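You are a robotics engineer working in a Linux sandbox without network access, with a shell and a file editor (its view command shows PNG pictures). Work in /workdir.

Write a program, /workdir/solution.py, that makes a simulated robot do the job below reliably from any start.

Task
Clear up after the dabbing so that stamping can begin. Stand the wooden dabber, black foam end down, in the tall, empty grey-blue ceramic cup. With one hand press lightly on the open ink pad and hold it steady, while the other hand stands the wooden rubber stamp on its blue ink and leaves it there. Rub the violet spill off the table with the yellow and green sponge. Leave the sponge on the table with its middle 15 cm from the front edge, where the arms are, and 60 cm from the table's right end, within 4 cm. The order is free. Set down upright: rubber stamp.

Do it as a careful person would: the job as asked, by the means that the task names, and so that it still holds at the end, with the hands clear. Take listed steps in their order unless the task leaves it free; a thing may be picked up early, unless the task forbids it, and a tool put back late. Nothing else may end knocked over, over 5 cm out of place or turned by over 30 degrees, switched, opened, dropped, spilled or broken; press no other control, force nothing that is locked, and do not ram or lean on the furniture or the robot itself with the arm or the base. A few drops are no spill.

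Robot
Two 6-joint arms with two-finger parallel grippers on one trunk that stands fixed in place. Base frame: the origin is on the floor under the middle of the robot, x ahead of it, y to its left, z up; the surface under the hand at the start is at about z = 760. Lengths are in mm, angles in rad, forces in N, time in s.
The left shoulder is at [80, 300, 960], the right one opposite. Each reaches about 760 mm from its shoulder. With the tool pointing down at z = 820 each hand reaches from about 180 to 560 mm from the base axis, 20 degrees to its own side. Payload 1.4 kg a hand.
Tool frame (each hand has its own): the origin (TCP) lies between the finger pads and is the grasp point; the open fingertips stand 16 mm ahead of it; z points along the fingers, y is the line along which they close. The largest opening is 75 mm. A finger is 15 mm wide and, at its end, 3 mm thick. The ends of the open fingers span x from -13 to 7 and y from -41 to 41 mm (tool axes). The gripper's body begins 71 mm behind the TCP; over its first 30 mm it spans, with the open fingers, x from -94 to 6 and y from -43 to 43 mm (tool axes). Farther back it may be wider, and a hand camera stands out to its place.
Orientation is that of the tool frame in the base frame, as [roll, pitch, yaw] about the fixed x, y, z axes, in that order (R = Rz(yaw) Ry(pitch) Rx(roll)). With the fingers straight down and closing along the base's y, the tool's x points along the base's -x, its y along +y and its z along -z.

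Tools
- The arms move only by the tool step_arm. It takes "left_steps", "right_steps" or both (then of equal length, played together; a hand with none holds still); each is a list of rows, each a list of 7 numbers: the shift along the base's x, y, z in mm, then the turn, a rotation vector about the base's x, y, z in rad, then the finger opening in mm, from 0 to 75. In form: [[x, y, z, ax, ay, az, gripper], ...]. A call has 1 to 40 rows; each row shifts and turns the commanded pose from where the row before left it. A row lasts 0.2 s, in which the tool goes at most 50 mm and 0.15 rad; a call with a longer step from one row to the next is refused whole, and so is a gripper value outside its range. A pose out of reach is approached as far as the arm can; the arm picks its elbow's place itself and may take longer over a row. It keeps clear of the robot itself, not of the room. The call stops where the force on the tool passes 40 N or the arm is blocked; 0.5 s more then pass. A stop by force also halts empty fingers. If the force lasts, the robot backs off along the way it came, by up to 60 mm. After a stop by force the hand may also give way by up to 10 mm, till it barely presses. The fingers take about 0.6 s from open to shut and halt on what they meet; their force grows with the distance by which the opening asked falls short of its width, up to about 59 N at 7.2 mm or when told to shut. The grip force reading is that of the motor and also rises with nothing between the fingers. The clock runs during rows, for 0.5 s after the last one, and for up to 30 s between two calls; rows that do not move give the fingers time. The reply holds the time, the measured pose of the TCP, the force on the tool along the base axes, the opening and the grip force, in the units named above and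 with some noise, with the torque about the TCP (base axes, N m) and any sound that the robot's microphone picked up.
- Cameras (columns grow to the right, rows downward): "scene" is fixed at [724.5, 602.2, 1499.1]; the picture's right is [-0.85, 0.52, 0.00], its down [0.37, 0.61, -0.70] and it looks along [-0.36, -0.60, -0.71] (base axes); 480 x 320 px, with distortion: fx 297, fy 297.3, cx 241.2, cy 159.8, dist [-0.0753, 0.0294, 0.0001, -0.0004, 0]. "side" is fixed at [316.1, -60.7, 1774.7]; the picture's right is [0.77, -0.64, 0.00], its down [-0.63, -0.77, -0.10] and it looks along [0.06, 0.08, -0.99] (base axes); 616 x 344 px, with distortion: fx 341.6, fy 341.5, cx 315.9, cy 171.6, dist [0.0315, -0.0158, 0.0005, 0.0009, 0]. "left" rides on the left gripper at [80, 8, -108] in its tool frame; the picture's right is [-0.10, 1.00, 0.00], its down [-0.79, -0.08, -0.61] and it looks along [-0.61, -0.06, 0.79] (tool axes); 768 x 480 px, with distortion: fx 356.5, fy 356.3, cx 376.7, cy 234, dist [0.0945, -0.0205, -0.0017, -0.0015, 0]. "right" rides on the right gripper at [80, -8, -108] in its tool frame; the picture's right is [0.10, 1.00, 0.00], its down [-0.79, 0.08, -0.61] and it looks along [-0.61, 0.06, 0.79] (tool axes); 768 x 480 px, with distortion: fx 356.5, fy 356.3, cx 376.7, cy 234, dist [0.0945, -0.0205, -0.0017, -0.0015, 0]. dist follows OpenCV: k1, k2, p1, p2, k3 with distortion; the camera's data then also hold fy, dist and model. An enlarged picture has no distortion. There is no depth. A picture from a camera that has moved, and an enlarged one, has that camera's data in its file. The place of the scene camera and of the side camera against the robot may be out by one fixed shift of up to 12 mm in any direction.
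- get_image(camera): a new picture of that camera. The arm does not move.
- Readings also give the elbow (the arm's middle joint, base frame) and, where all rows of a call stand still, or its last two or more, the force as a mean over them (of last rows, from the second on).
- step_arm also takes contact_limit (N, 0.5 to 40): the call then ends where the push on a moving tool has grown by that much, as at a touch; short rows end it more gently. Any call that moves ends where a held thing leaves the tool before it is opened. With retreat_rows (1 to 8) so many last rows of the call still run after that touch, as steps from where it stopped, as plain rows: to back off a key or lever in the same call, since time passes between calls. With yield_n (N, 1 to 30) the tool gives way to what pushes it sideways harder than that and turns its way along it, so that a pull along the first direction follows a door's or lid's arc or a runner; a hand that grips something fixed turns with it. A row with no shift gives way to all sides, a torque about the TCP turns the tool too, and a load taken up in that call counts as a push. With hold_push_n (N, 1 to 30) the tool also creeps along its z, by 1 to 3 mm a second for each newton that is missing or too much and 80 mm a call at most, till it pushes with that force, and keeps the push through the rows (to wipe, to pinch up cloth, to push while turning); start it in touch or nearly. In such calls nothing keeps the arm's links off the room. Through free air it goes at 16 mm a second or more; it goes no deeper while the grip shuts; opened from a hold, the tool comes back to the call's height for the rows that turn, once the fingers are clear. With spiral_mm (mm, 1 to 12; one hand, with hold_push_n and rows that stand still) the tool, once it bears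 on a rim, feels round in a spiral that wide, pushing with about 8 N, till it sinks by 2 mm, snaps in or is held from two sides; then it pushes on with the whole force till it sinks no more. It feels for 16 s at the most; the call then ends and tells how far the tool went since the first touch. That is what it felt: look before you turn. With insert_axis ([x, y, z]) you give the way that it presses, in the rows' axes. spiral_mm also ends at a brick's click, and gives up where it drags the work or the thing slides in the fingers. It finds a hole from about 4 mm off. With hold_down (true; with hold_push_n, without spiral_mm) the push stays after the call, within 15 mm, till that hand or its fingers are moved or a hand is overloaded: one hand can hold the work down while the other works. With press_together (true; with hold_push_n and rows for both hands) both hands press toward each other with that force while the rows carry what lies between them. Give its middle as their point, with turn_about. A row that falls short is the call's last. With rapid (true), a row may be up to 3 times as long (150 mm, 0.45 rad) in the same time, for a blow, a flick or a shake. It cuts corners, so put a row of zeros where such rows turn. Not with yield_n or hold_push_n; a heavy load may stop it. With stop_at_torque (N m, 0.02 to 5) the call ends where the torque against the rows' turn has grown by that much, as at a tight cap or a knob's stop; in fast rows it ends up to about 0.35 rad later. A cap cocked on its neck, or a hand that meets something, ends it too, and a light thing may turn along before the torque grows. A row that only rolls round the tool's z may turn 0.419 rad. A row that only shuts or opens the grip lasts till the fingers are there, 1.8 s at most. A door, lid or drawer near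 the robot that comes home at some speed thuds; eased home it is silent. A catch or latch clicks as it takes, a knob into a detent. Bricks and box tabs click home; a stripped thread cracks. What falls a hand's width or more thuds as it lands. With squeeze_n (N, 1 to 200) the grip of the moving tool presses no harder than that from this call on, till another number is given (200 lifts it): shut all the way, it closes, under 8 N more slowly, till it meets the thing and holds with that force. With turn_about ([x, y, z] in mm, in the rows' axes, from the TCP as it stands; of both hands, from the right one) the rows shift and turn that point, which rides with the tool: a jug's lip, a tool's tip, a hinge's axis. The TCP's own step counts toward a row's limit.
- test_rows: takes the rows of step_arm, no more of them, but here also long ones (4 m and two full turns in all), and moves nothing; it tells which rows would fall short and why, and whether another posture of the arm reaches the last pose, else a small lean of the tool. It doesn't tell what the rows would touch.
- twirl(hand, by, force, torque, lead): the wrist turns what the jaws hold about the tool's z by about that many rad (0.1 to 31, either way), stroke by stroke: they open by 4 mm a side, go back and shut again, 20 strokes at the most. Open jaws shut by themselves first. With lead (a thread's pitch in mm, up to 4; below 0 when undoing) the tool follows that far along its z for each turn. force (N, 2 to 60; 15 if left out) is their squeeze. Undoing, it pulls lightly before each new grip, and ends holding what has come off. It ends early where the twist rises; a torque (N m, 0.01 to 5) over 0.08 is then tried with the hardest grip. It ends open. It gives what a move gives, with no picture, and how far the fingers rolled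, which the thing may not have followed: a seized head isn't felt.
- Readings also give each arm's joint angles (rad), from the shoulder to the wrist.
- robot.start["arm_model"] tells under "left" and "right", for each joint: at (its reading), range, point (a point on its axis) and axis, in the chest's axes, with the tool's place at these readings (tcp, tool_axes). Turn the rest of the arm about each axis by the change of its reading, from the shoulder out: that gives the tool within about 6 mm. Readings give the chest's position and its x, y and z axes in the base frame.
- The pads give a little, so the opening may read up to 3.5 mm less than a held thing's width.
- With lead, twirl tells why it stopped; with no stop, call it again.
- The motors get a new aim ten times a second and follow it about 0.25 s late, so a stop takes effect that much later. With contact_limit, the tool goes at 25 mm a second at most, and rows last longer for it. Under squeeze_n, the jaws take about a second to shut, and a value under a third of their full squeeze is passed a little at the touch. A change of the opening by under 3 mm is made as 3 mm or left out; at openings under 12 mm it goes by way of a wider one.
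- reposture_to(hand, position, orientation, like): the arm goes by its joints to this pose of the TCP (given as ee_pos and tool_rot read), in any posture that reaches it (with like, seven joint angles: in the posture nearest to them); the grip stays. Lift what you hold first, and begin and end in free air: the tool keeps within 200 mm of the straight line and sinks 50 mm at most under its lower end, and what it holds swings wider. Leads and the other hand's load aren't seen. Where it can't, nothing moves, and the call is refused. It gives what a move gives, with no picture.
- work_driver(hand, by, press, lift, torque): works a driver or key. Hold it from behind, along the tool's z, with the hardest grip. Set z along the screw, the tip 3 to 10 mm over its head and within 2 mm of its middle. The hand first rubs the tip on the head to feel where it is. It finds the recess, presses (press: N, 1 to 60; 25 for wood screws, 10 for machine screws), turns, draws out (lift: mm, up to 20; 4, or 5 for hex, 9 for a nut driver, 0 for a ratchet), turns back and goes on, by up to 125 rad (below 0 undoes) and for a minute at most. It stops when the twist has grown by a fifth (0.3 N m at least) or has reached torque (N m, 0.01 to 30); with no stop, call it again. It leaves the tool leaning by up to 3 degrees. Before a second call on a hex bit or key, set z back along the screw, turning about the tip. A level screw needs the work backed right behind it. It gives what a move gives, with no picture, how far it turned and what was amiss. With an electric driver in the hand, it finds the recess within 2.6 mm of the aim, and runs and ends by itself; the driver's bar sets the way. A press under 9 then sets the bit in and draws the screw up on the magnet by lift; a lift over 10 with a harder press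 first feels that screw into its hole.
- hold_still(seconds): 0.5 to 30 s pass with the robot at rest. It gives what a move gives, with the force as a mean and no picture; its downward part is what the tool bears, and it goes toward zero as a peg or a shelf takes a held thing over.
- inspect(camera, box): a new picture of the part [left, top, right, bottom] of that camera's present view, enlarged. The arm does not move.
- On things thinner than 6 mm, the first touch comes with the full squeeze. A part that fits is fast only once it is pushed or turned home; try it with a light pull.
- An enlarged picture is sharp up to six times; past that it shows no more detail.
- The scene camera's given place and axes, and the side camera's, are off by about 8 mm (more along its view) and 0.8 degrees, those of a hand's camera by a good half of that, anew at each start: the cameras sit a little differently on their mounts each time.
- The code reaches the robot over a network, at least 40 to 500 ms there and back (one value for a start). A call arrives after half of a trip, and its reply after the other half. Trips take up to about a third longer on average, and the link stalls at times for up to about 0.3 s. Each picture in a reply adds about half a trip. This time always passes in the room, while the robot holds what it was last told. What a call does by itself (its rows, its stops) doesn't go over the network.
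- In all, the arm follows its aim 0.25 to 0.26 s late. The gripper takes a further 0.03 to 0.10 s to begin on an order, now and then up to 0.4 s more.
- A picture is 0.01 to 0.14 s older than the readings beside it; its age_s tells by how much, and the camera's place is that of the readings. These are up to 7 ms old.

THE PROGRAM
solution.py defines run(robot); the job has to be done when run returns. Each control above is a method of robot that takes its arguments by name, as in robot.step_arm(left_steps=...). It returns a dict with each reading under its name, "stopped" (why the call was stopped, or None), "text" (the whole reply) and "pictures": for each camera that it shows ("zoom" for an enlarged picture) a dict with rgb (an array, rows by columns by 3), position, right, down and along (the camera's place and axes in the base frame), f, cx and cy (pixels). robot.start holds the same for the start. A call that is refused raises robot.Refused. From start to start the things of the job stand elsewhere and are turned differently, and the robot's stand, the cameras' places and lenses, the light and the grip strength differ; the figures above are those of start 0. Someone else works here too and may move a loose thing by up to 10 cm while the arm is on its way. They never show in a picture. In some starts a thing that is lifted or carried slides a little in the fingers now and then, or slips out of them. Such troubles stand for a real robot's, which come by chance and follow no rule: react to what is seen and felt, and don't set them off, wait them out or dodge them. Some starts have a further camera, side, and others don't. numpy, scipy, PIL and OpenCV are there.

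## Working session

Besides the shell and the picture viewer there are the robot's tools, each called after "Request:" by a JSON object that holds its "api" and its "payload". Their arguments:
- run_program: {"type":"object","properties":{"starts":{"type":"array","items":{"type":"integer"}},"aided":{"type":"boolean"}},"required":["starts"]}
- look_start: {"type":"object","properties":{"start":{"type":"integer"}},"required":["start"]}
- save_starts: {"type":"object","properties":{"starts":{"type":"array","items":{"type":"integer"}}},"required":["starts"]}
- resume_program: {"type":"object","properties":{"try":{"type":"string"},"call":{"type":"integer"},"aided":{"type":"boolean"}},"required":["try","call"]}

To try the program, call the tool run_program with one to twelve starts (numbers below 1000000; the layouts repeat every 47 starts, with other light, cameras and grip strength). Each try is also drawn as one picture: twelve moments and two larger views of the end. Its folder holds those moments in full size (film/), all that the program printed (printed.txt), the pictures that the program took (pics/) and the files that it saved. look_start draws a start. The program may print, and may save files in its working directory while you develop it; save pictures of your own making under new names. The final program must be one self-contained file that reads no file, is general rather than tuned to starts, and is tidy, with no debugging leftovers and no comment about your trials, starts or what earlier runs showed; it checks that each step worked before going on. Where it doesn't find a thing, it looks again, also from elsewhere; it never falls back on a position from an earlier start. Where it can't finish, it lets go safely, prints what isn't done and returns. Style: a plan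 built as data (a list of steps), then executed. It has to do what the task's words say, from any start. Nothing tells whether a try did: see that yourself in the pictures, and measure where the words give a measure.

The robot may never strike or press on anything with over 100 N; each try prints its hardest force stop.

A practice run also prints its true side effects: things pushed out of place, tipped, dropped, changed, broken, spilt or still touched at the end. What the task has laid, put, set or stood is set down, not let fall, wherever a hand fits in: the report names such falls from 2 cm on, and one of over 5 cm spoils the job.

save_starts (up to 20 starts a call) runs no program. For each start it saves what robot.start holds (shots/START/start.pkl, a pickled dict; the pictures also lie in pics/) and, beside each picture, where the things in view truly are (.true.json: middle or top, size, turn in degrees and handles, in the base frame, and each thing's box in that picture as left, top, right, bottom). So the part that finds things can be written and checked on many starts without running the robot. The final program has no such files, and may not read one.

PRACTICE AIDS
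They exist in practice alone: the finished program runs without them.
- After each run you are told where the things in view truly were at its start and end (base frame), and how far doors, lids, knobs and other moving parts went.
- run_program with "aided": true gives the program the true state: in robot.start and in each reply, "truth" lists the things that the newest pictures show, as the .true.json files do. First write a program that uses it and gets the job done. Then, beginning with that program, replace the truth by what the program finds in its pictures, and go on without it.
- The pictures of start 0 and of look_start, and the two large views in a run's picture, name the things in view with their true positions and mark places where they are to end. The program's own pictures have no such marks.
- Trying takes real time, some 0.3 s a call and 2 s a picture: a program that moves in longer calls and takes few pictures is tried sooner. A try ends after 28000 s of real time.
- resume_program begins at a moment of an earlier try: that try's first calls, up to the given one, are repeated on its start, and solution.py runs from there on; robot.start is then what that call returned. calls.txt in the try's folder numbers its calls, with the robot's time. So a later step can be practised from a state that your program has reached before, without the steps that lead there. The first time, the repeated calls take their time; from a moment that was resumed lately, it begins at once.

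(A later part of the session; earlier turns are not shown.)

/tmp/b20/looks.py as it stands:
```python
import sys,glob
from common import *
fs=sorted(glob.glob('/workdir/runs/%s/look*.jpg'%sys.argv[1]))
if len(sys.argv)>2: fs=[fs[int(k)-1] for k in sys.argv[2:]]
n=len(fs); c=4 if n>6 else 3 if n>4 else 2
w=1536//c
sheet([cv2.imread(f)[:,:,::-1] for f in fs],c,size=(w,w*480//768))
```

```bash
cd /workdir/dev; wc -l p*.py; cat p6_handle.py
```

```text
   391 p1_vision.py
   173 p2_arm.py
   163 p3_find.py
    58 p3b_table.py
   281 p4_rig.py
   235 p5_eyes.py
   271 p6_handle.py
   478 p7_job.py
  2050 total
from p5_eyes import *


# ---------------------------------------------------------------- taking and setting down

def grasps_at(heights, headings, tilts, liked, leans=(0,)):
    """Tool poses on a thing's upright axis, and how much each is disliked; a lean lowers one finger."""
    height, *angles = (x.ravel() for x in np.meshgrid(heights, headings, tilts, leans))
    heading, tilt, lean = rad(angles)
    turns = aimed(heading, tilt) @ spin(np.outer(lean, [1, 0, 0]))
    useful = (height == heights[0]) | (np.abs(np.sin(heading)) < 0.1)
    return (Pose(np.outer(height + 19 * np.abs(lean), UP) + turns @ [3.0, 0, 0], turns)[useful],
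            (0.25 * np.abs(tilt - rad(liked)) + 2 * np.abs(lean) + 0.2 * (height != heights[0]))[useful])


GRASPS = {"dabber": grasps_at((90, 66, 44), range(0, 360, 10), range(-140, 141, 10), 35),
          "stamp": grasps_at((61,), range(0, 360, 10), range(-130, 131, 7), 30),
          "sponge": grasps_at((24,), (0, 180), range(-45, 46, 5), 15, range(-16, 17, 4))}
# Finger openings to take a thing, to hold it and to leave it, and the least and most at which it is held.
GRIPS = {"dabber": (46, 0, 30, 3, 13), "stamp": (66, 0, 60, 22, 35), "sponge": (75, 24, 75, 17, 40)}
SQUEEZE = 35
FINGERTIP = np.array([[-5.0, 0, 15.5], [7.0, 0, 15.5]])


def backed_off(tools, share=1.0):
    """The poses from which the fingers go round a thing."""
    return tools.shifted(share * (22 * UP - 40 * tools.turn[..., 2]))


def seated(name, grasps):
    """The grasps once a thing has settled in the fingers: the sponge turns its flat sides to them."""
    if name != "sponge":
        return grasps
    across = grasps.turn[..., 1]
    return Pose(grasps.at, spin(np.cross(across, np.sign(across[..., 1:2]) * [0, 1, 0])) @ grasps.turn)


def tip_height(tools):
    """How far the fingertips are above the table."""
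    return tools(FINGERTIP)[..., 2].min(-1) - TABLE_Z


def pairs(poses, grasps):
    return Pose.row([Pose(poses.at[:, None], poses.turn[:, None]) * grasps])


# Where a thing is to go. poses() gives the poses that will do; the support is looked at first; the thing comes
# down from rise above; other holds the balls of the other arm, if that is yet to move.
Target = namedtuple("Target", "poses support rise other", defaults=(None, 40, None))


class Handler:
    """Takes things and sets them down."""

    def __init__(self, belief, arms, eyes):
        self.belief, self.arms, self.eyes = belief, arms, eyes
        self.blot = np.zeros((0, 3))

    def over_rim(self, tools):
        """How much higher the tool must stay for the opened fingers to clear the cup's rim."""
        balls = gripper_balls(GRIPS["dabber"][2])[:FINGER_BALLS]
        middles = self.belief.things["cup"].inverse()(tools(balls[:, :3]))
        near = np.abs(norm(middles[..., :2], axis=-1) - 32.5) < balls[:, 3] + 6
        return np.where(near, CUP_RIM + 2 + balls[:, 3] - middles[..., 2], 0).max(-1).clip(0)

    def ease(self, hand, name, poses, grasps, support=None, rise=40, other=None):
        """A table of how easily a thing at each pose is taken or left with each grasp."""
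        tools = pairs(poses, grasps)
        ease = np.where(np.abs(tools.turn[:, 2, 1]) < 0.3, 1.0, 0.0)
        if support == "cup":
            ease *= ramp(self.over_rim(tools), 15, 0)
        opening = GRIPS[name][2 if support else 0]
        for stage in (tools, tools.shifted(rise * UP), backed_off(tools)):
            if ease.any():
                there = self.arms.ease(hand, stage[ease > 0], opening, (name, support), other)
                ease[ease > 0] = np.minimum(ease[ease > 0], there)
        return ease.reshape(len(poses), len(grasps))

    def face(self, name):
        """How a thing is to rest: upright, but the sponge as it lies."""
        return RESTS[name][int(name == "sponge" and self.belief.things[name].turn[2, 2] < 0)][0]

    def grasps(self, name, pose):
        """The grasps for a thing that rests in that pose, raised till the fingertips are above the table."""
        tools = pose * self.face(name) * GRASPS[name][0]
        return pose.inverse() * tools.shifted(np.outer((1 - tip_height(tools)).clip(0, 20), UP))

    def takings(self, hand, name):
        """The grasps for a thing where it is, and how easy and how disliked each of them is."""
        pose = self.belief.things[name]
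        grasps = self.grasps(name, pose)
        dislike = GRASPS[name][1] + np.abs((pose * grasps).turn[:, 2, 1])
        return grasps, self.ease(hand, name, Pose.row([pose]), grasps)[0], dislike

    def choose(self, hands, name, leave):
        """The best way to move a thing, with leave(hand, grasps) to rate the other end: (ease, hand, grasp)."""
        choices = []
        for hand in hands:
            grasps, take, dislike = self.takings(hand, name)
            other = np.zeros(len(take))
            if take.any():
                other[take > 0] = leave(hand, seated(name, grasps[take > 0])).max(0)
            ease = np.minimum(take, other)
            score = np.where(ease > 0, ease + 0.15 * (take + other) - dislike, -9)
            choices.append((score.max(), ease[np.argmax(score)], hand, grasps[np.argmax(score)]))
        return max(choices, key=lambda choice: choice[0])[1:]

    def leaving(self, name, target):
        return lambda hand, grasps: self.ease(hand, name, target.poses(), grasps,
                                              target.support, target.rise, target.other)

    def lies(self, name):
        return abs(self.belief.things[name].turn[2, 2]) < 0.7

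    def free_spots(self, name, lying=False):
        """Poses for a thing on the bare table near the front edge: upright, or lying as it does now."""
        places = patch(self.arms.front, np.arange(75, 260, 45), np.arange(-300, 301, 60)).reshape(-1, 3)
        others = self.arms.standing([name])
        room = np.min([distance_to(other, pose, places + 8 * UP) for other, pose in others.items()], 0)
        if len(self.blot):
            room = np.minimum(room, norm(places[:, None] - self.blot, axis=2).min(1))
        places = places[room > min(70, room.max() - 1)]
        places = places[np.argsort(norm(places - (self.belief.middle(name) + WORK_AREA) / 2, axis=1))[:10]]
        rest = resting(name, self.belief.things[name].turn) if lying else self.face(name)
        return Pose.row([all_round(place, 45) for place in places]) * rest

    def stopover(self, name, leave, first_hands, hands, lying=False):
        """The best place to put a thing so that it can be taken anew: (ease, target)."""
        spots = self.free_spots(name, lying)
        anew = self.grasps(name, spots[0])

        def reach(hand, grasps, ease):
            good = np.argsort(-ease)[:np.count_nonzero(ease > 0.5 * ease.max())]
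            good = good[::1 + len(good) // 60]
            return np.minimum(self.ease(hand, name, spots, seated(name, grasps[good])), ease[good]).max(1, initial=0)

        even = anew[np.abs((spots[0] * anew).turn[:, 2, 1]) < 0.1]
        there = np.max([reach(hand, *self.takings(hand, name)[:2]) for hand in first_hands], 0)
        onward = np.max([reach(hand, even, leave(hand, even).max(0)) for hand in hands], 0)
        best = np.argmax(np.minimum(there, onward) + 0.1 * (there + onward))
        return min(there[best], onward[best]), Target(lambda: spots[[best]])

    def rearrange(self, name, leave, hands, ease=0.0):
        """Puts a thing down anew if that brings it within better reach; one that lies may have to be turned first."""
        better, spot = self.stopover(name, leave, SIDE, hands)
        if better <= ease + 0.1 and self.lies(name):
            upright = self.free_spots(name)[::3]
            better, spot = self.stopover(name, self.leaving(name, Target(lambda: upright)), SIDE, SIDE, lying=True)
        if better > ease + 0.1:
            self.arms.park(self.bring(name, spot, list(SIDE), stopovers=0))
        return better > ease + 0.1

    def take(self, hand, name, grasp):
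        """Takes a thing that the hand has just looked at and lifts it; tells whether it was still there."""
        arms, things = self.arms, self.belief.things
        _, shut, _, thinnest, thickest = GRIPS[name]
        before = self.belief.middle(name)
        arms.travel(hand, backed_off(things[name] * grasp), 6.0)
        if not self.eyes.look(hand, name)[1] or norm(self.belief.middle(name) - before) > 15:
            return False
        arms.arrive(hand, backed_off(things[name] * grasp, 0.65), 4.0, 10)
        self.eyes.look(hand)
        arms.line_up(hand, things[name] * grasp)
        arms.arrive(hand, things[name] * grasp, 2.5, 8)
        if tip_height(things[name] * grasp) < 2:
            arms.touch_down(hand, 1.0, 3)
        arms.grip(hand, shut, 5, squeeze_n=SQUEEZE)
        if not (arms.holds(hand) and thinnest < arms.width(hand) < thickest):
            arms.grip(hand, GRIPS[name][0])
            arms.arrive(hand, backed_off(arms.tool(hand)), 12, 10)
            self.belief.put(name, things[name], 30)
            return False
        grip = seated(name, things[name].inverse() * arms.tool(hand)).inverse()
        arms.held[hand] = name, grip.shifted([0, -grip(grasp.at)[1], 0])
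        arms.dropped.discard(name)
        arms.rise(hand, 40)
        return True

    def pick(self, name, leave, hands, stopovers=3):
        """Gets a thing into one of the hands with a grasp that leave() rates well; gives the hand."""
        for hand, (held, grip) in list(self.arms.held.items()):
            if held == name and hand in hands and leave(hand, Pose.row([grip.inverse()])).max() > 0:
                return hand
            self.put_aside(hand)
            self.arms.park(hand)
        self.eyes.find(name)
        looked = None
        for _ in range(9):
            ease, hand, grasp = self.choose(hands, name, leave)
            if looked in hands and hand != looked:
                ease, hand, grasp = max((ease - 0.2, hand, grasp), self.choose([looked], name, leave),
                                        key=lambda choice: choice[0])
            if ease < 0.2 and stopovers and self.rearrange(name, leave, hands, ease):
                looked, stopovers = None, stopovers - 1
                continue
            if ease <= 0:
                raise Setback(f"the {name} is out of reach")
            if hand != looked:
                if OTHER[hand] in hands:
                    self.arms.park(OTHER[hand])
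                self.arms.opening[hand] = GRIPS[name][0]
                self.eyes.locate(hand, name, self.belief.things[name] * grasp)
                looked = hand
            elif self.take(hand, name, grasp):
                return hand
            else:
                self.eyes.locate(hand, name, self.belief.things[name] * grasp)
        raise Setback(f"the {name} could not be taken")

    def landing(self, hand, target):
        """The best tool pose to leave the thing, as it is held, at a target: (ease, pose)."""
        name, grip = self.arms.held[hand]
        poses = target.poses()
        ease = self.leaving(name, target)(hand, Pose.row([grip.inverse()]))[:, 0]
        turn = norm(spin_between((poses * grip.inverse()).turn, self.arms.tool(hand).turn), axis=1)
        best = np.argmax(np.where(ease > 0, ease - 0.1 * turn, -9))
        return ease[best], poses[best] * grip.inverse()

    def hover(self, hand, target):
        """Carries the held thing to just above its target, and makes sure that the support is still there."""
        arms = self.arms
        for _ in range(3):
            if target.support:
                self.eyes.locate(hand, target.support, self.landing(hand, target)[1].shifted(target.rise * UP))
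            else:
                self.eyes.look(hand)
            ease, tool = self.landing(hand, target)
            if ease <= 0:
                raise Setback(f"the {arms.held[hand][0]} cannot be brought to its place as it is held")
            arms.travel(hand, tool.shifted(target.rise * UP), 6.0)
            if not target.support:
                self.eyes.look(hand)
            if not target.support or self.eyes.unmoved(hand, target.support):
                return
        raise Setback(f"the {target.support} is not where it was seen")

    def set_down(self, hand, target, guard=lambda: None):
        """Stands the held thing at its target, unless guard() objects, opens the fingers and backs off."""
        arms = self.arms
        self.hover(hand, target)
        name, grip = arms.held[hand]
        tools, now = target.poses() * grip.inverse(), arms.tool(hand)
        away = norm(tools.at - now.at, axis=1) + 100 * norm(spin_between(tools.turn, now.turn), axis=1)
        tool = tools[np.argmin(away)]
        arms.arrive(hand, tool.shifted(target.rise * UP), 3.0)
        arms.arrive(hand, tool.shifted(14 * UP), 3.0, 10)
        guard()
        arms.touch_down(hand, 2.2, 13)
        if arms.tool(hand).at[2] > tool.at[2] + 20:
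            raise Setback(f"the {name} does not get down to its place")
        if target.support == "cup":
            self.belief.put("cup", self.belief.things["cup"], 5)
        self.release(hand, tool)

    def release(self, hand, tool):
        """Opens the fingers, with the tool taken to be at that pose, and lifts them off."""
        name, grip = self.arms.held.pop(hand)
        self.belief.put(name, tool * grip, 6)
        self.arms.grip(hand, GRIPS[name][2], 4)
        self.arms.rise(hand, 40)

    def bring(self, name, target, hands, stopovers=3):
        """Brings a thing to its target; gives the hand that did it."""
        hand = self.pick(name, self.leaving(name, target), hands, stopovers)
        self.set_down(hand, target)
        return hand

    def put_aside(self, hand):
        """Stands the held thing on a free spot of the table."""
        spots = self.free_spots(self.arms.held[hand][0])
        self.set_down(hand, Target(lambda: spots))
```

```bash
cd /workdir/dev; cat p7_job.py
```

```text
from p6_handle import *


# ---------------------------------------------------------------- the job

FROM_FRONT, FROM_RIGHT = 150.0, 600.0
PRESS, RUB = 3.0, 1.0
SPONGE_GAP = 10.0
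# Where a fingertip may press the pad, and how much each place is disliked: in the lid, else at the case's corners.
PRESS_POINTS = ([([x, y, 2.0], 0.002 * abs(x) + 0.003 * abs(y - 38)) for x in (-32, 0, 32) for y in (25, 38, 50)]
                + [([x, y, 16.0], 0.45) for x in (-46, 46) for y in (-63, -9)])
# Strokes across the blot, then a loop round it, and a wider one for what the wet strokes have pushed out.
LOOP = np.array([(1, -1, 0), (1, 0, 0), (1, 1, 0), (0, 1, 0), (-1, 1, 0), (-1, 0, 0), (-1, -1, 0), (0, -1, 0)])
RUB_PATTERN = np.vstack([np.outer([0, 0.4, -0.4, 0.7, -0.7], [0, 1, 0]),
                         0.7 * LOOP, 1.15 * LOOP, 1.15 * LOOP[:2], [0, 0, 0]])
CUP_MOUTH = turned((27, CUP_RIM))


class Job:
    """The steps of the job, and the check of each."""

    def __init__(self, robot):
        self.belief = Belief()
        self.arms = Arms(robot, self.belief)
        self.eyes = Eyes(robot, self.belief, self.arms)
        self.handler = Handler(self.belief, self.arms, self.eyes)
        self.dabbing = self.presser = None
        self.spill = np.zeros((0, 3))
        self.end_seen = self.stamped = self.rubbed = self.wet_known = False

    def park(self):
        """Takes the free hands out of the way; one that is hemmed in goes last."""
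        hands = sorted(set(SIDE) - set(self.arms.held), key=lambda hand: -self.arms.tool(hand).at[2])
        for hand in hands:
            with suppress(Setback):
                self.arms.park(hand)
        for hand in hands:
            self.arms.park(hand)

    # Looking over the table

    def look_over(self):
        for hand in SIDE:
            self.arms.rise(hand, max(960 - self.arms.tool(hand).at[2], 10))
        self.park()
        missing = self.eyes.survey(list(SHAPES))
        views = [self.eyes.look(hand)[0] for hand in SIDE] + [self.eyes.view(camera) for camera in self.eyes.fixed]
        length, front = find_edge(views, on_table(WORK_AREA), np.arange(-400, 100, 5.0), np.arange(-600, 600, 12.0),
                                  rad(np.arange(-60, 61, 1.0)))
        if missing or length < 150:
            raise Setback(f"not found: {missing or 'the front edge'}")
        self.arms.front = front
        for seen, view in enumerate(chain(views, self.eyes.scan()), 1):
            self.spill = self.handler.blot = max(self.spill, find_spill(view, self.strip()), key=len)
            if seen >= len(views) and len(self.spill) > 100:
                break
        self.park()

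    def strip(self):
        return patch(self.arms.front, np.arange(0, 300, 3.0), np.arange(-450, 450, 3.0))

    def all_found(self):
        return len(self.spill) > 0

    # The dabber

    def stand_dabber(self):
        into_cup = Target(lambda: all_round(self.belief.things["cup"].at + CUP_FLOOR * UP, 10), "cup", 115)
        self.dabbing = self.handler.pick("dabber", self.handler.leaving("dabber", into_cup), list(SIDE))
        self.handler.set_down(self.dabbing, into_cup)

    def wood_in_cup(self, view):
        """The area of wood that a view shows in the cup's mouth."""
        cup, inside = self.belief.things["cup"], np.zeros(view.open.shape, np.uint8)
        cv2.fillConvexPoly(inside, cv2.convexHull(view.project(cup(CUP_MOUTH)).astype(np.int32)), 1)
        return (view.colour("wood") * inside * view.open).sum() / view.scale(cup.at + CUP_RIM * UP) ** 2

    def dabber_in_cup(self):
        """Looks into the cup for the dabber's handle, from several sides if need be."""
        belief, hand, tried = self.belief, self.dabbing, []
        if hand is None or "dabber" not in self.arms.standing():
            return False
        if norm((belief.middle("dabber") - belief.middle("cup"))[:2]) < 40:
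            belief.lost.add("dabber")
        for _ in range(3):
            cup = belief.things["cup"](shape_points("cup", 12))
            tried.append(self.eyes.lookout(hand, cup, avoid=tried, but=["cup", "dabber"], steep=0.8))
            self.arms.travel(hand, tried[-1])
            area = self.wood_in_cup(self.eyes.look(hand, "cup")[0])
            self.note("wood in cup", area)
            if area > 25:
                del belief.things["dabber"]
                return True
        if "dabber" in belief.lost:
            belief.lose("dabber", belief.things["dabber"])
        return False

    def note(self, *what):
        pass

    # The stamp

    def onto_ink(self, other=None):
        return Target(lambda: self.belief.things["pad"] * all_round(INK, 180), "pad", other=other)

    def pressings(self, hand):
        """Poses in which a hand's shut fingers can press the pad, how easily, and how much each is disliked."""
        degrees = np.meshgrid(range(-60, 61, 10), range(0, 73, 6), (-85, -60, 0, 60, 85))
        heading, tilt, roll = rad(degrees).reshape(3, -1)
        pad, tools, dislike = self.belief.things["pad"], [], []
        for point, cost in PRESS_POINTS:
            turns = aimed(bearing(pad(point) - arm_base(hand)) + heading, tilt, roll)
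            lowest = FINGERTIP[np.argmin(turns[:, 2] @ FINGERTIP.T, axis=1)]
            tools.append(Pose(pad(point) - (turns @ lowest[..., None])[..., 0], turns))
            dislike.append(cost + 0.1 * np.abs(tilt - rad(30)) + 0.03 * np.abs(roll))
        tools, dislike, stamp = Pose.row(tools), np.concatenate(dislike), pad(INK + shape_points("stamp", 120))
        stamp = stamp, np.full(len(stamp), -15.0)
        ease = np.minimum(*(self.arms.ease(hand, tools.shifted(up * UP), 0, ["pad"], stamp, ["stamp"])
                            for up in (-3, 30)))
        best = np.argsort(np.where(ease > 0, dislike - ease, 9))[:min(np.count_nonzero(ease), 2000)]
        best = best[::1 + len(best) // 500]
        return tools[best], ease[best], dislike[best]

    def stampings(self, hand):
        """Good poses in which a hand leaves the stamp on the ink, each with its worth; a change of grasp costs."""
        if hand in self.arms.held:
            grasps, take, dislike = Pose.row([self.arms.held[hand][1].inverse()]), 1.0, 0.0
        else:
            grasps, take, dislike = self.handler.takings(hand, "stamp")
        target = self.onto_ink(self.arms.balls(OTHER[hand], Pose.row([self.arms.rest(OTHER[hand])])))
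        leave = self.handler.leaving("stamp", target)(hand, grasps)
        direct = np.minimum(take, leave) + (take > 0.2)
        worth = np.where(leave > 0, np.maximum(direct, leave + 0.4) - dislike - 1, -9).ravel()
        order = np.argsort(-worth)[:np.count_nonzero(worth > max(worth.max() - 0.6, -2))]
        return [(worth[k], pairs(target.poses(), grasps)[k]) for k in order[::1 + len(order) // 24]]

    def plan_press(self, hand):
        """The best way for a hand to press the pad while the other one stamps: (score, pose)."""
        presses, alone, dislike = self.pressings(hand)
        choice = (-9.0, None)
        for worth, tool in self.stampings(OTHER[hand]) if len(presses) else ():
            stamper = self.arms.balls(OTHER[hand], Pose.row([tool, tool.shifted(45 * UP), backed_off(tool)]), 60)
            ease = np.minimum(alone, self.arms.ease(hand, presses, 0, ["pad"], stamper, ["stamp"]))
            score = np.where(ease > 0, 2 * np.minimum(ease, 0.4) + 0.6 * ease - dislike + worth, -9)
            if score.max() > choice[0]:
                choice = (score.max(), presses[np.argmax(score)])
                self.eased = ease[np.argmax(score)]
        self.note("press", hand, choice[0], choice[1] is not None and self.eased, choice[1] is not None and self.belief.things["pad"].inverse()(choice[1].at))
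        return choice

    def pressing_arm(self, press):
        if press is None:
            raise Setback("the pad cannot be held while the stamp is stood on it")
        return self.arms.balls(self.presser, Pose.row([press]), 0)

    def take_stamp(self):
        """Takes the stamp with the hand and the grasp that leave the other hand room to press the pad."""
        self.stamped = False
        self.park()
        self.eyes.find("stamp")
        self.park()
        plans = {hand: self.plan_press(hand) for hand in SIDE}
        self.presser = max(plans, key=lambda hand: plans[hand][0])
        target = self.onto_ink(self.pressing_arm(plans[self.presser][1]))
        self.eyes.look(self.handler.pick("stamp", self.handler.leaving("stamp", target), [OTHER[self.presser]]))

    def hold_pad(self):
        arms, things, hand = self.arms, self.belief.things, self.presser
        arms.opening[hand] = 0.0
        for _ in range(4):
            press = self.plan_press(hand)[1]
            arms.give_way(OTHER[hand], self.pressing_arm(press))
            on_pad = things["pad"].inverse() * press
            self.eyes.locate(hand, "pad", press.shifted(40 * UP))
            if norm((things["pad"] * on_pad).at - press.at) < 15:
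                arms.travel(hand, (things["pad"] * on_pad).shifted(30 * UP), 4.0)
                if self.eyes.unmoved(hand, "pad"):
                    arms.bear_on(hand, things["pad"] * on_pad, PRESS, 30, hold_down=True)
                    self.belief.put("pad", things["pad"], 5)
                    self.note("pressed", arms.tool(hand).at - (things["pad"] * on_pad).at)
                    return self.check_hold()
        raise Setback("the pad does not stay where it was seen")

    def check_hold(self):
        """Objects unless the pressing fingers are on the pad, at its height, and push."""
        tool, push = self.arms.tool(self.presser), self.arms.readings[self.presser + "_ft_force"][2]
        x, y, _ = self.belief.things["pad"].inverse()(min(tool(FINGERTIP), key=lambda tip: tip[2]))
        self.note("hold", x, y, tip_height(tool), self.arms.readings[self.presser + "_ft_force"])
        at_height = 6 < tip_height(tool) < 28 if y < 0 else tip_height(tool) < 14
        if abs(x) > 60 or abs(y) > 76 or not at_height or push < 2:
            raise Setback("the pad is not held")

    def stand_stamp(self):
        self.handler.set_down(OTHER[self.presser], self.onto_ink(), self.check_hold)
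        self.stamped = True

    def release_pad(self):
        self.arms.park(OTHER[self.presser])
        self.arms.lift_off(self.presser)

    def stamp_on_ink(self):
        if not self.stamped:
            return False
        self.park()
        self.eyes.locate(OTHER[self.presser], "stamp")
        self.eyes.unmoved(OTHER[self.presser], "pad")
        stamp = self.belief.things["pad"].inverse() * self.belief.things["stamp"]
        foot = stamp(slab(58, 28, 0, 0, 2)) - INK
        self.note("stamp", stamp.at - INK, np.degrees(stamp.yaw))
        return stamp.turn[2, 2] > 0.95 and (np.abs(foot[:, :2]) < [49, 30]).all()

    # The table's corner

    def find_end(self, view, near, span):
        """Looks for the table's right end near a place along the front edge: (length seen, place, point on it)."""
        front, depth = self.arms.front, 200 if view.camera in SIDE else 450
        length, end = find_edge([view], front * Pose([0, near, 0], spin(UP * np.pi / 2)), np.arange(-span, span, 3.0),
                                np.arange(-depth, -10, 6.0), rad(np.arange(-6, 7, 1.0)))
        point = end([0, -70, 0])
        self.note("end", view.camera, length, point)
        return length, front.inverse()(point)[1], point

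    def follow_edge(self, near, looks):
        """Takes the right hand's camera along the front edge till it has seen the end twice: (place, its views)."""
        tried, views = [], []
        self.arms.opening["right"] = 75.0
        while len(tried) < looks and len(views) < 2:
            points = patch(self.arms.front, [30, 90], [near - 20, near + 20]).reshape(-1, 3)
            tried.append(self.eyes.lookout("right", points, avoid=tried[len(tried) - len(views):], steep=0.9))
            self.arms.travel("right", tried[-1])
            view = self.eyes.look("right")[0]
            length, place, _ = self.find_end(view, near, 350)
            if length > 35 and abs(place - near) < 60:
                views.append(view)
            else:
                near, views = place if length > 35 else near - 150, []
        return near, views

    def take_in_end(self, views, near):
        """Adds what some views show of the end to the belief; a short piece in a fixed camera's counts little."""
        for view in views:
            self.belief.correct(view)
            length, _, point = self.find_end(view, near, 80)
            if length > (35 if view.camera in SIDE else 90):
                self.belief.sight_end(view, self.arms.front, point, 5 if view.camera in SIDE else 3 + 1200 / length)
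                self.end_seen = True

    def measure_corner(self):
        """Measures the front edge anew, and the right end with the right hand's camera and the fixed ones."""
        arms = self.arms
        self.park()
        fixed = [self.eyes.view(camera) for camera in self.eyes.fixed]
        length, front = find_edge(fixed, arms.front, np.arange(-60, 60, 2.0), np.arange(-800, 600, 10.0),
                                  rad(np.arange(-4, 4, 0.2)))
        arms.front = front if length > 300 else arms.front
        self.note("front", length, arms.front.at, np.degrees(arms.front.yaw))
        guess = arms.front.inverse()(arm_base("right"))[1] - 520
        length, place = max(self.find_end(view, guess, 220)[:2] for view in fixed)
        if length > 140:
            self.take_in_end(fixed, place)
            self.take_in_end(self.follow_edge(place, 2)[1], place)
        else:
            place, close = self.follow_edge(guess, 7)
            if close:
                self.take_in_end(close + fixed, place)
        self.note("corner", self.end_seen and (arms.front([0, self.belief.end, 0]), self.sponge_goal()), self.belief.doubt("end"))

    def corner_known(self):
        return self.end_seen

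    # The spill

    def see_spill(self, hands):
        """Looks round the spill's place with the fixed cameras and some hands; gives its violet and its dark points."""
        self.park()
        middle = on_table(self.spill.mean(0))
        area = patch(middle, np.arange(-120, 121, 2.0), np.arange(-120, 121, 2.0))
        inside = cdist(area.reshape(-1, 3), self.spill[::4]).min(1).reshape(area.shape[:2]) < 70
        inside &= self.arms.front.inverse()(area)[..., 0] > 20
        found, spread = [], patch(middle, [-60, 0, 60], [-60, 0, 60]).reshape(-1, 3)

        def examine(view):
            for name, pose in self.arms.standing().items():
                hide(view, SHAPES[name], pose, int(8 * view.scale(pose.at)) + 1)
            found.append(find_stains(view, area))
            self.note("stains", view.camera, [int(4 * marks.sum()) for marks in found[-1]])
            self.picture(view, area, found[-1])

        for camera in self.eyes.fixed:
            examine(self.eyes.zoom(self.eyes.view(camera), middle.at))
        for hand in hands:
            self.arms.opening[hand] = 75.0
            with suppress(Setback):
                self.arms.travel(hand, self.eyes.lookout(hand, spread))
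                examine(self.eyes.look(hand)[0])
            self.arms.park(hand)
        violet, dark, seen = np.sum(found, 0)
        for name, pose in self.arms.standing().items():
            dark *= distance_to(name, pose, area + 5 * UP) > 15
        return area[(violet > 0) & inside], area[(dark >= np.maximum(0.6 * seen, 2)) & inside]

    def picture(self, *what):
        pass

    def measure_spill(self):
        if not len(self.spill):
            raise Setback("the spill was not found")
        if not self.wet_known:
            violet = self.see_spill([min(SIDE, key=lambda hand: norm(arm_base(hand) - self.spill[0]))])[0]
            self.handler.blot = np.vstack([self.handler.blot, violet])

    def kept_off(self, places, turn):
        """Places for the sponge, each shifted as far as it takes to keep off the other things."""
        rim = patch(Pose(6 * UP, turn), np.linspace(-47, 47, 9), np.linspace(-32, 32, 7)).reshape(-1, 3)
        probes = np.array([[0, 0, 0], [4, 0, 0], [0, 4, 0], [-4, 0, 0], [0, -4, 0]])[:, None, None]
        for name, pose in self.arms.standing(["sponge"]).items():
            for _ in range(12):
                gaps = distance_to(name, pose, places[:, None] + rim + probes)
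                lack = (SPONGE_GAP - gaps[0].min(1)).clip(0, 10)
                if lack.max() < 0.5:
                    break
                crowding = np.exp(-gaps / 6).sum(2)
                away = -(crowding[1:, :, None] * probes[1:, 0]).sum(0)
                places = places + away * (lack / (norm(away, axis=1) + 1e-12))[:, None]
        return places

    def rubbing(self, yaw):
        """The sponge's poses from the middle of the blot outward and round its rim, and round what is in the way."""
        frame = on_table(self.handler.blot.mean(0), yaw)
        local = frame.inverse()(self.handler.blot)
        low, high = local.min(0), local.max(0)
        corners = frame((low + high) / 2 + RUB_PATTERN * np.maximum((high - low) / 2 - [20, 5, 0], [15, 25, 0]))
        corners = self.kept_off(corners, frame.turn)
        straight = np.vstack([corners[:1], *np.linspace(corners[:-1], corners[1:], 4, axis=1)[:, 1:]])
        places = self.kept_off(straight, frame.turn)
        return Pose(places[(np.arange(len(places)) % 3 == 0) | (norm(places - straight, axis=1) > 3)], frame.turn)

    def rubbings(self, hand, grasps):
        """Ways to rub the blot, and a table of how well each goes with each grasp."""
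        ways = [self.rubbing(rad(yaw)) for yaw in range(0, 360, 15)]
        table = []
        for way in ways:
            stops = way[np.argmax(way.at @ level(rad(np.arange(0, 360, 45))).T, axis=0)] * self.handler.face("sponge")
            ease = self.arms.ease(hand, pairs(stops, grasps), 45, list(SHAPES)).reshape(len(stops), -1).min(0)
            inside = (np.abs(way.inverse()(self.handler.blot[::5])[..., :2]) < [40, 26]).all(-1).any(0)
            table.append(ease * ramp(inside.mean(), 0.6, 1.0))
        return ways, np.array(table)

    def rub_spill(self):
        arms = self.arms
        hand = self.handler.pick("sponge", lambda hand, grasps: self.rubbings(hand, grasps)[1], list(SIDE))
        self.eyes.look(hand)
        grasp = arms.held[hand][1].inverse()
        ways, table = self.rubbings(hand, Pose.row([grasp]))
        self.note("rub", table.ravel())
        if table.max() <= 0:
            raise Setback("the spill is out of reach")
        way = ways[np.argmax(table[:, 0])] * self.handler.face("sponge") * grasp
        arms.travel(hand, way[0].shifted(40 * UP), 6.0)
        arms.bear_on(hand, way[0], RUB, 35)
        self.rubbed = True
        arms.drag(hand, way.at, RUB)
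        arms.lift_off(hand)

    def spill_gone(self):
        if not self.rubbed:
            return False
        violet, dark = self.see_spill(SIDE)
        self.wet_known = len(violet) > 2 or len(dark) > 14
        self.note("left", len(violet), len(dark))
        if self.wet_known:
            self.handler.blot = np.vstack([violet, dark])
        return not self.wet_known

    # The sponge

    def sponge_goal(self):
        return self.arms.front([FROM_FRONT, self.belief.end + FROM_RIGHT, 0])

    def sponge_off(self):
        """Whether the sponge has yet to be set down at its place."""
        return ("sponge" not in self.arms.standing(self.arms.dropped)
                or norm((self.belief.middle("sponge") - self.sponge_goal())[:2]) > 15)

    def leave_sponge(self):
        if not self.end_seen:
            raise Setback("the sponge's place is not known")
        if self.sponge_off():
            place = Target(lambda: all_round(self.sponge_goal(), 15) * self.handler.face("sponge"))
            self.handler.bring("sponge", place, list(SIDE))

    def sponge_in_place(self):
        if not self.end_seen or self.sponge_off():
            return False
        self.eyes.locate("right", "sponge")
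        self.note("sponge", self.belief.middle("sponge") - self.sponge_goal(), self.sponge_goal(), self.belief.doubt("end"))
        return not self.sponge_off()

    # When a step goes wrong

    def recover(self):
        """Lifts the hands, stands what they hold on the table and looks at everything anew."""
        arms = self.arms
        for hand in sorted(SIDE, key=lambda hand: -arms.tool(hand).at[2]):
            with suppress(*TROUBLES):
                if hand in arms.pressing:
                    arms.lift_off(hand)
                elif arms.tool(hand).at[2] < TABLE_Z + 130:
                    arms.rise(hand, 50)
        for action in (self.park, self.look_again, self.empty_hands, self.park):
            with suppress(*TROUBLES):
                action()

    def look_again(self):
        self.eyes.survey(list(self.arms.standing()), scan=False)

    def empty_hands(self):
        for hand in list(self.arms.held):
            self.handler.put_aside(hand)

    def let_go(self):
        """Lowers whatever is still held onto what lies below it, and takes the hands away."""
        for hand in list(self.arms.held):
            with suppress(*TROUBLES):
                for _ in range(3):
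                    self.arms.touch_down(hand, 1.5, 25)
                self.handler.release(hand, self.arms.tool(hand))
        with suppress(*TROUBLES):
            self.park()


# ---------------------------------------------------------------- the plan

Step = namedtuple("Step", "title actions check tries")

LOOK = Step("find the things", [Job.look_over], Job.all_found, 3)
DABBER = Step("stand the dabber in the cup", [Job.stand_dabber], Job.dabber_in_cup, 5)
STAMP = Step("stand the stamp on the held pad", [Job.take_stamp, Job.hold_pad, Job.stand_stamp, Job.release_pad],
             Job.stamp_on_ink, 5)
CORNER = Step("measure the table's right front corner", [Job.measure_corner], Job.corner_known, 2)
SPILL = Step("rub the spill off", [Job.measure_spill, Job.rub_spill, Job.leave_sponge], Job.spill_gone, 5)
SPONGE = Step("leave the sponge at its place", [Job.leave_sponge], Job.sponge_in_place, 4)
PLAN = [LOOK, DABBER, CORNER, SPILL, STAMP, SPONGE]


def went_well(job, title, actions):
    """Runs some actions or a check; after a setback, brings the arms to a safe state."""
    try:
        return [action(job) for action in actions][-1]
    except TROUBLES as trouble:
        print(f"{title}: {trouble}")
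        job.note("SETBACK", repr(trouble))
        job.recover()
        return False


def carry_out(job, step):
    """Works at a step till its check is passed; one that is already done is only checked."""
    job.note("STEP", step.title)
    for _ in range(step.tries):
        if went_well(job, step.title, [step.check]):
            return True
        job.note("TRY")
        went_well(job, step.title, step.actions)
    return went_well(job, step.title, [step.check])


def run(robot):
    job = Job(Robot(robot))
    done = {step.title: False for step in PLAN}
    for step in PLAN:
        done[step.title] = carry_out(job, step)
        if job.arms.front is None:
            break
    job.let_go()
    for title in done:
        if not done[title]:
            print("not done:", title)
```

```bash
cd /workdir/dev; cat p4_rig.py; cat looks.py; cat cl.sh
```

```text
from p3b_table import *


# ---------------------------------------------------------------- moving the arms

class Setback(Exception):
    """A move or a check did not go as planned."""


# A setback, or a fit or a plan that was left with nothing to work on.
TROUBLES = (Setback, ArithmeticError, LookupError, ValueError, cv2.error)


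class Robot:
    """The robot's controls, with a refused call turned into a setback."""

    def __init__(self, robot):
        self.robot, self.start = robot, robot.start

    def __getattr__(self, name):
        def call(**arguments):
            try:
                return getattr(self.robot, name)(**arguments)
            except self.robot.Refused as refusal:
                raise Setback(f"{name} was refused: {refusal}") from refusal
        return call


class Arms:
    """The two arms: where they truly are, what they can reach without touching anything, and their moves."""

    def __init__(self, robot, belief):
        self.robot, self.belief, self.readings = robot, belief, robot.start
        self.opening = dict.fromkeys(SIDE, 75.0)
        self.held, self.dropped, self.pressing = {}, set(), set()
        self.front, self.blocked = None, {hand: [] for hand in SIDE}
        self.chance = np.random.default_rng(0)

    def width(self, hand):
        return float(self.readings[hand + "_grip_width"])

    def reading(self, hand):
        return Pose(self.readings[hand + "_ee_pos"],
                    Rotation.from_euler("xyz", self.readings[hand + "_tool_rot"]).as_matrix())

    def tool(self, hand):
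        return self.belief.as_true(hand, self.reading(hand))

    def joints(self, hand, tools):
        return joints_for(hand, tools) - self.belief.error[hand][6:]

    def balls(self, hand, tools=None, opening=None):
        """Balls that fill an arm as it stands, or in all of some poses."""
        tools = Pose.row([self.tool(hand)]) if tools is None else tools
        middles, radii = arm_balls(hand, self.joints(hand, tools), tools,
                                   self.width(hand) if opening is None else opening)
        return middles.reshape(-1, 3), np.tile(radii, len(tools))

    def standing(self, but=()):
        carried = [name for name, _ in self.held.values()]
        return {name: pose for name, pose in self.belief.things.items() if name not in (*but, *carried)}

    def clearance(self, hand, joints, tools, opening, touching=(), other=None, gone=()):
        """How near an arm and its load come to anything but the things that fingers and load are to touch.

        To plan ahead, give the balls of the other arm and the things that will be gone by then.
        """
        middles, radii = arm_balls(hand, joints, tools, opening)
        gaps = [(middles[:, TIP_BALLS:, 2] - radii[TIP_BALLS:]).min(1) - TABLE_Z + 12,
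                ball_gap(middles, radii, other or self.balls(OTHER[hand])) - 10]
        fixtures = [("stand", Pose(np.zeros(3)))] + [("clutter", self.front)] * (self.front is not None)
        gaps += [(distance_to(name, pose, middles[:, :-5]) - radii[:-5]).min(1) for name, pose in fixtures]
        body = slice(FINGER_BALLS, len(radii))
        if hand in self.held:
            name, grip = self.held[hand]
            load = tools(grip(shape_points(name)))
            gaps.append(0.5 * self.front.inverse()(load.mean(1))[:, 0])
            middles, radii = np.concatenate([middles, load], 1), np.append(radii, np.zeros(load.shape[1]))
        for name, pose in self.standing(gone).items():
            part = body if name in touching else slice(None)
            gap = (distance_to(name, pose, middles[:, part]) - radii[part]).min(1) + 8 * (name in touching)
            gaps.append(gap * 30 / (30 + max(self.belief.doubt(name) - 5, 0)))
        return np.min(gaps, 0)

    def ease(self, hand, tools, opening, touching=(), other=None, gone=()):
        """For each tool pose: 1 if it is well in reach and clear of everything, down to 0 if it won't do."""
        joints = self.joints(hand, tools)
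        ease = ramp(joint_slack(joints), 0.0, 0.3)
        for known in self.blocked[hand]:
            ease *= ramp(norm(joints - known, axis=1), 0.15, 0.6)
        for part in np.array_split(np.flatnonzero(ease), 1 + np.count_nonzero(ease) // 400):
            if len(part):
                gap = self.clearance(hand, joints[part], tools[part], opening, touching, other, gone)
                ease[part] = np.minimum(ease[part], ramp(gap, 3, 35))
        return ease

    def holds(self, hand):
        return self.width(hand) > 2.5 and self.readings[hand + "_grip_force"] > 2.0

    def send(self, hand, rows, **options):
        """Plays rows of shifts and turns; tells whether they ran through."""
        rows = [[*map(float, row), float(self.opening[hand])] for row in rows]
        for first in range(0, len(rows), 40):
            self.readings = self.robot.step_arm(**{hand + "_steps": rows[first:first + 40]}, **options)
            stopped = self.readings["stopped"]
            if stopped and self.held:
                self.readings = self.robot.hold_still(seconds=0.8)
            self.check_grips()
            if stopped and "held thing left" not in stopped:
                raise Setback(f"the {hand} arm was stopped: {stopped}")
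            if stopped:
                return False
        return True

    def check_grips(self):
        """Objects if a load is gone; a grip that has gone slack gets a moment to take hold again."""
        for hand in list(self.held):
            for _ in range(3):
                if not self.holds(hand):
                    self.readings = self.robot.hold_still(seconds=0.8)
            if not self.holds(hand):
                name, grip = self.held.pop(hand)
                self.dropped.add(name)
                self.belief.lose(name, self.tool(hand) * grip)
                raise Setback(f"the {name} slipped out of the fingers")

    def rows(self, hand, path, pace):
        """Rows that follow a row of poses at so many millimetres each."""
        path = self.belief.as_read(hand, path)
        effort = np.maximum(norm(np.diff(path.at, axis=0), axis=1),
                            300 * norm(spin_between(path.turn[:-1], path.turn[1:]), axis=1))
        marks = np.append(0, np.cumsum(effort / pace + 1e-6))
        times = np.linspace(0, marks[-1], int(np.ceil(marks[-1])) + 1)
        places = np.column_stack([np.interp(times, marks, axis) for axis in path.at.T])
        turns = Slerp(marks, Rotation.from_matrix(path.turn))(times).as_matrix()
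        return np.hstack([np.diff(places, axis=0), spin_between(turns[:-1], turns[1:])])

    def follow(self, hand, path, pace, **options):
        """Goes along a row of poses, and takes it up again after a false alarm of a lost load."""
        for _ in range(6):
            tool = self.tool(hand)
            if self.send(hand, self.rows(hand, Pose.row([tool, path]), pace), **options):
                return
            path = path[min(np.argmin(norm(path.at - self.tool(hand).at, axis=1)) + 1, len(path) - 1):]

    def arrive(self, hand, goal, within=2.0, pace=15):
        """Goes straight to a pose, and makes up for what the soft joints leave undone."""
        for _ in range(5):
            tool = self.tool(hand)
            if norm(goal.at - tool.at) < within and norm(spin_between(tool.turn, goal.turn)) < 0.015 * within:
                return
            self.follow(hand, Pose.row([goal]), pace)
        if norm(goal.at - self.tool(hand).at) > within + 8:
            self.blocked[hand].append(self.joints(hand, Pose.row([goal]))[0])
            raise Setback(f"the {hand} hand does not get to its place")

    def line_up(self, hand, goal):
        """Centres the fingers on a pose, along the line on which they close."""
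        for _ in range(6):
            tool = self.tool(hand)
            off = goal.inverse()(tool.at)[1]
            if abs(off) < 1.2:
                return
            self.follow(hand, Pose.row([tool.shifted(-off * goal.turn[:, 1])]), 10)

    def touch_down(self, hand, force, rows, way=-UP, **options):
        """Lets the tool sink till it bears on something."""
        self.send(hand, np.zeros((rows, 6)), hold_push_n=force, insert_axis=(way / norm(way)).tolist(), **options)

    def bear_on(self, hand, tool, force, rows, **options):
        """Lands the tool at a pose, and presses straight down there; the joints' play is taken up on the way."""
        way = sinking(hand, tool)
        self.arrive(hand, tool.shifted(24 * UP - 12 * way * FLAT), 2.5, 8)
        self.pressing.add(hand)
        self.touch_down(hand, force, rows, way, **options)

    def lift_off(self, hand):
        """Takes the push back the way it was made, and lifts the tool."""
        self.pressing.discard(hand)
        tool = self.tool(hand)
        self.arrive(hand, tool.shifted(-30 * sinking(hand, tool)), 25, 6)
        self.arrive(hand, tool.shifted(40 * UP), 14, 10)

    def drag(self, hand, places, force):
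        """Drags the tool, pressed down, from place to place; in the end takes the strain off the soft joints.

        A drag away from the arm would make the tool dig in, so it is eased up while it is strained that way.
        """
        soft = give(hand, self.tool(hand))
        digging = np.append(np.linalg.solve(soft[:2, :2], soft[2, :2]), 0)
        strain = np.zeros(3)

        def push(shift):
            path = np.linspace(strain, strain + shift, int(norm(shift) / 9) + 2)
            lift = (path @ digging * 20 / np.maximum(norm(path * FLAT, axis=1), 20)).clip(0)
            path[1:, 2] = lift[1:]
            before = self.reading(hand).at
            through = self.send(hand, np.pad(np.diff(path, axis=0), ((0, 0), (0, 3))))
            return through, (path[-1] - (self.reading(hand).at - before) * FLAT) * through

        for place in places:
            for share in (1.0, 0.85, 0.85):
                shift = share * (place - self.tool(hand).at) * FLAT
                if norm(shift) < 9 or norm(strain + shift * 0.2) > 70:
                    break
                through, strain = push(shift)
                if not through or self.tool(hand).at[2] > place[2] + 9 + strain[2]:
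                    self.touch_down(hand, force, 5, sinking(hand, self.tool(hand)))
        push(-strain)

    def rise(self, hand, by):
        self.arrive(hand, self.tool(hand).shifted(by * UP), 0.35 * by, by / 4)

    def detours(self, hand, ends):
        """Pairs of joint angles to pass near either end of a way: the arm raised or drawn back, then random ones."""
        raises = np.array([[0, -up - back, 1.3 * back, up - 0.3 * back, 0, 0]
                           for up, back in [(0, 0), (0.1, 0), (0.22, 0), (0.4, 0), (0.15, 0.4), (0.4, 0.5)]])
        vias = []
        for end in ends:
            drawn = Pose.row([end.shifted(0.4 * far * UP - far * end.turn[:, 2]) for far in (60, 140)])
            vias.append(np.vstack([self.joints(hand, Pose.row([end])) + raises, self.joints(hand, drawn)]))
        plain = np.array([(first, last) for first in vias[0] for last in vias[1]])
        yield plain
        for _ in range(3):
            yield plain + self.chance.normal([0, -0.2, 0, 0, 0, 0], [0.25, 0.2, 0.35, 0.35, 0.25, 0.2], plain.shape)

    def route(self, hand, goal):
        """A way through the air that keeps high and clear of everything."""
        ends = Pose.row([self.tool(hand), goal])
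        start, end = self.joints(hand, ends)
        blend = np.column_stack([np.interp(np.linspace(0, 1, 37), [0, 0.2, 0.8, 1], unit) for unit in np.eye(4)])
        best = (np.inf, None, -np.inf)
        for pairs in self.detours(hand, ends):
            for vias in pairs.clip(JOINT_LOW, JOINT_HIGH):
                joints = blend @ [start, *vias, end]
                tools = links_for(hand, joints + self.belief.error[hand][6:])[0]
                steps = np.diff(tools.at, axis=0, prepend=tools.at[:1])
                run, flat = np.cumsum(norm(steps, axis=1)), np.cumsum(norm(steps * FLAT, axis=1))
                high = tools(gripper_balls(0)[:, :3])[..., 2].min(1) - TABLE_Z
                want_high = np.minimum(high[0] + 0.8 * flat, high[-1] + 0.8 * (flat[-1] - flat)).clip(None, 125)
                cost = run[-1] + 8 * (want_high - high).max()
                if cost < best[0]:
                    gap = self.clearance(hand, joints, tools, max(self.width(hand), self.opening[hand]))
                    want_gap = np.minimum(gap[0] + 0.3 * run, gap[-1] + 0.3 * (run[-1] - run)).clip(None, 40)
                    cost += 40 * (want_gap - gap).max()
                    if cost < best[0]:
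                        best = (cost, tools, gap.min() - min(gap[0], gap[-1], 15))
            if best[2] > -2:
                break
        if best[2] < -9:
            raise Setback(f"no clear way for the {hand} arm")
        return best[1][1:]

    def travel(self, hand, goal, within=12.0):
        self.follow(hand, self.route(hand, goal), 24 if hand in self.held else 34)
        self.arrive(hand, goal, within)

    @staticmethod
    def rest(hand):
        return Pose([260, 330 * SIDE[hand], 970], aimed(0, 0))

    def park(self, hand):
        if norm(self.tool(hand).at - self.rest(hand).at) > 30:
            self.travel(hand, self.rest(hand), 25)

    def give_way(self, hand, other):
        """Swings a hand to its own side till it is well clear of where the other arm will be."""
        swung = nudged(hand, self.tool(hand), np.outer(rad(np.arange(0, 61, 6)) * SIDE[hand], np.eye(6)[0]))
        tools = Pose.row([swung, swung.shifted(70 * UP)])
        ease = np.mean([self.ease(hand, tools, self.width(hand), other=(other[0], other[1] + more))
                        for more in (-60, 10, 50)], 0)
        best = np.argmax(ease - norm(tools.at - tools.at[0], axis=1) / 1500)
        if best:
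            self.travel(hand, tools[best])

    def grip(self, hand, opening, rows=3, **options):
        """Moves the fingers evenly to an opening."""
        widths = np.linspace(self.width(hand), opening, rows + 1)[1:].clip(0, 75)
        steps = [[0.0] * 6 + [float(width)] for width in widths]
        self.readings = self.robot.step_arm(**{hand + "_steps": steps}, **options)
        self.opening[hand] = opening
import sys,glob
from common import *
fs=sorted(glob.glob('/workdir/runs/%s/look*.jpg'%sys.argv[1]),key=lambda f:int(f.split('look')[-1][:-4]))
if len(sys.argv)>2: fs=[fs[int(k)-1] for k in sys.argv[2:]]
n=len(fs); c=4 if n>6 else 3 if n>4 else 2
w=1280//c
sheet([cv2.imread(f)[:,:,::-1] for f in fs],c,size=(w,w*480//768))
#!/bin/bash
# cl.sh RUN from to [width] : the log of some calls, without the sightings unless ALL=1
awk -v a=$2 -v b=$3 '{n=substr($2,2)+0; if ($2 ~ /^#/ && n>=a && n<=b) print}' /workdir/runs/$1/log.txt | { if [ -z "$ALL" ]; then grep -v "  sight "; else cat; fi; } | sed -E "s/ +/ /g; s/'insert_axis': \[[^]]*\]//" | cut -c1-${4:-170}
```

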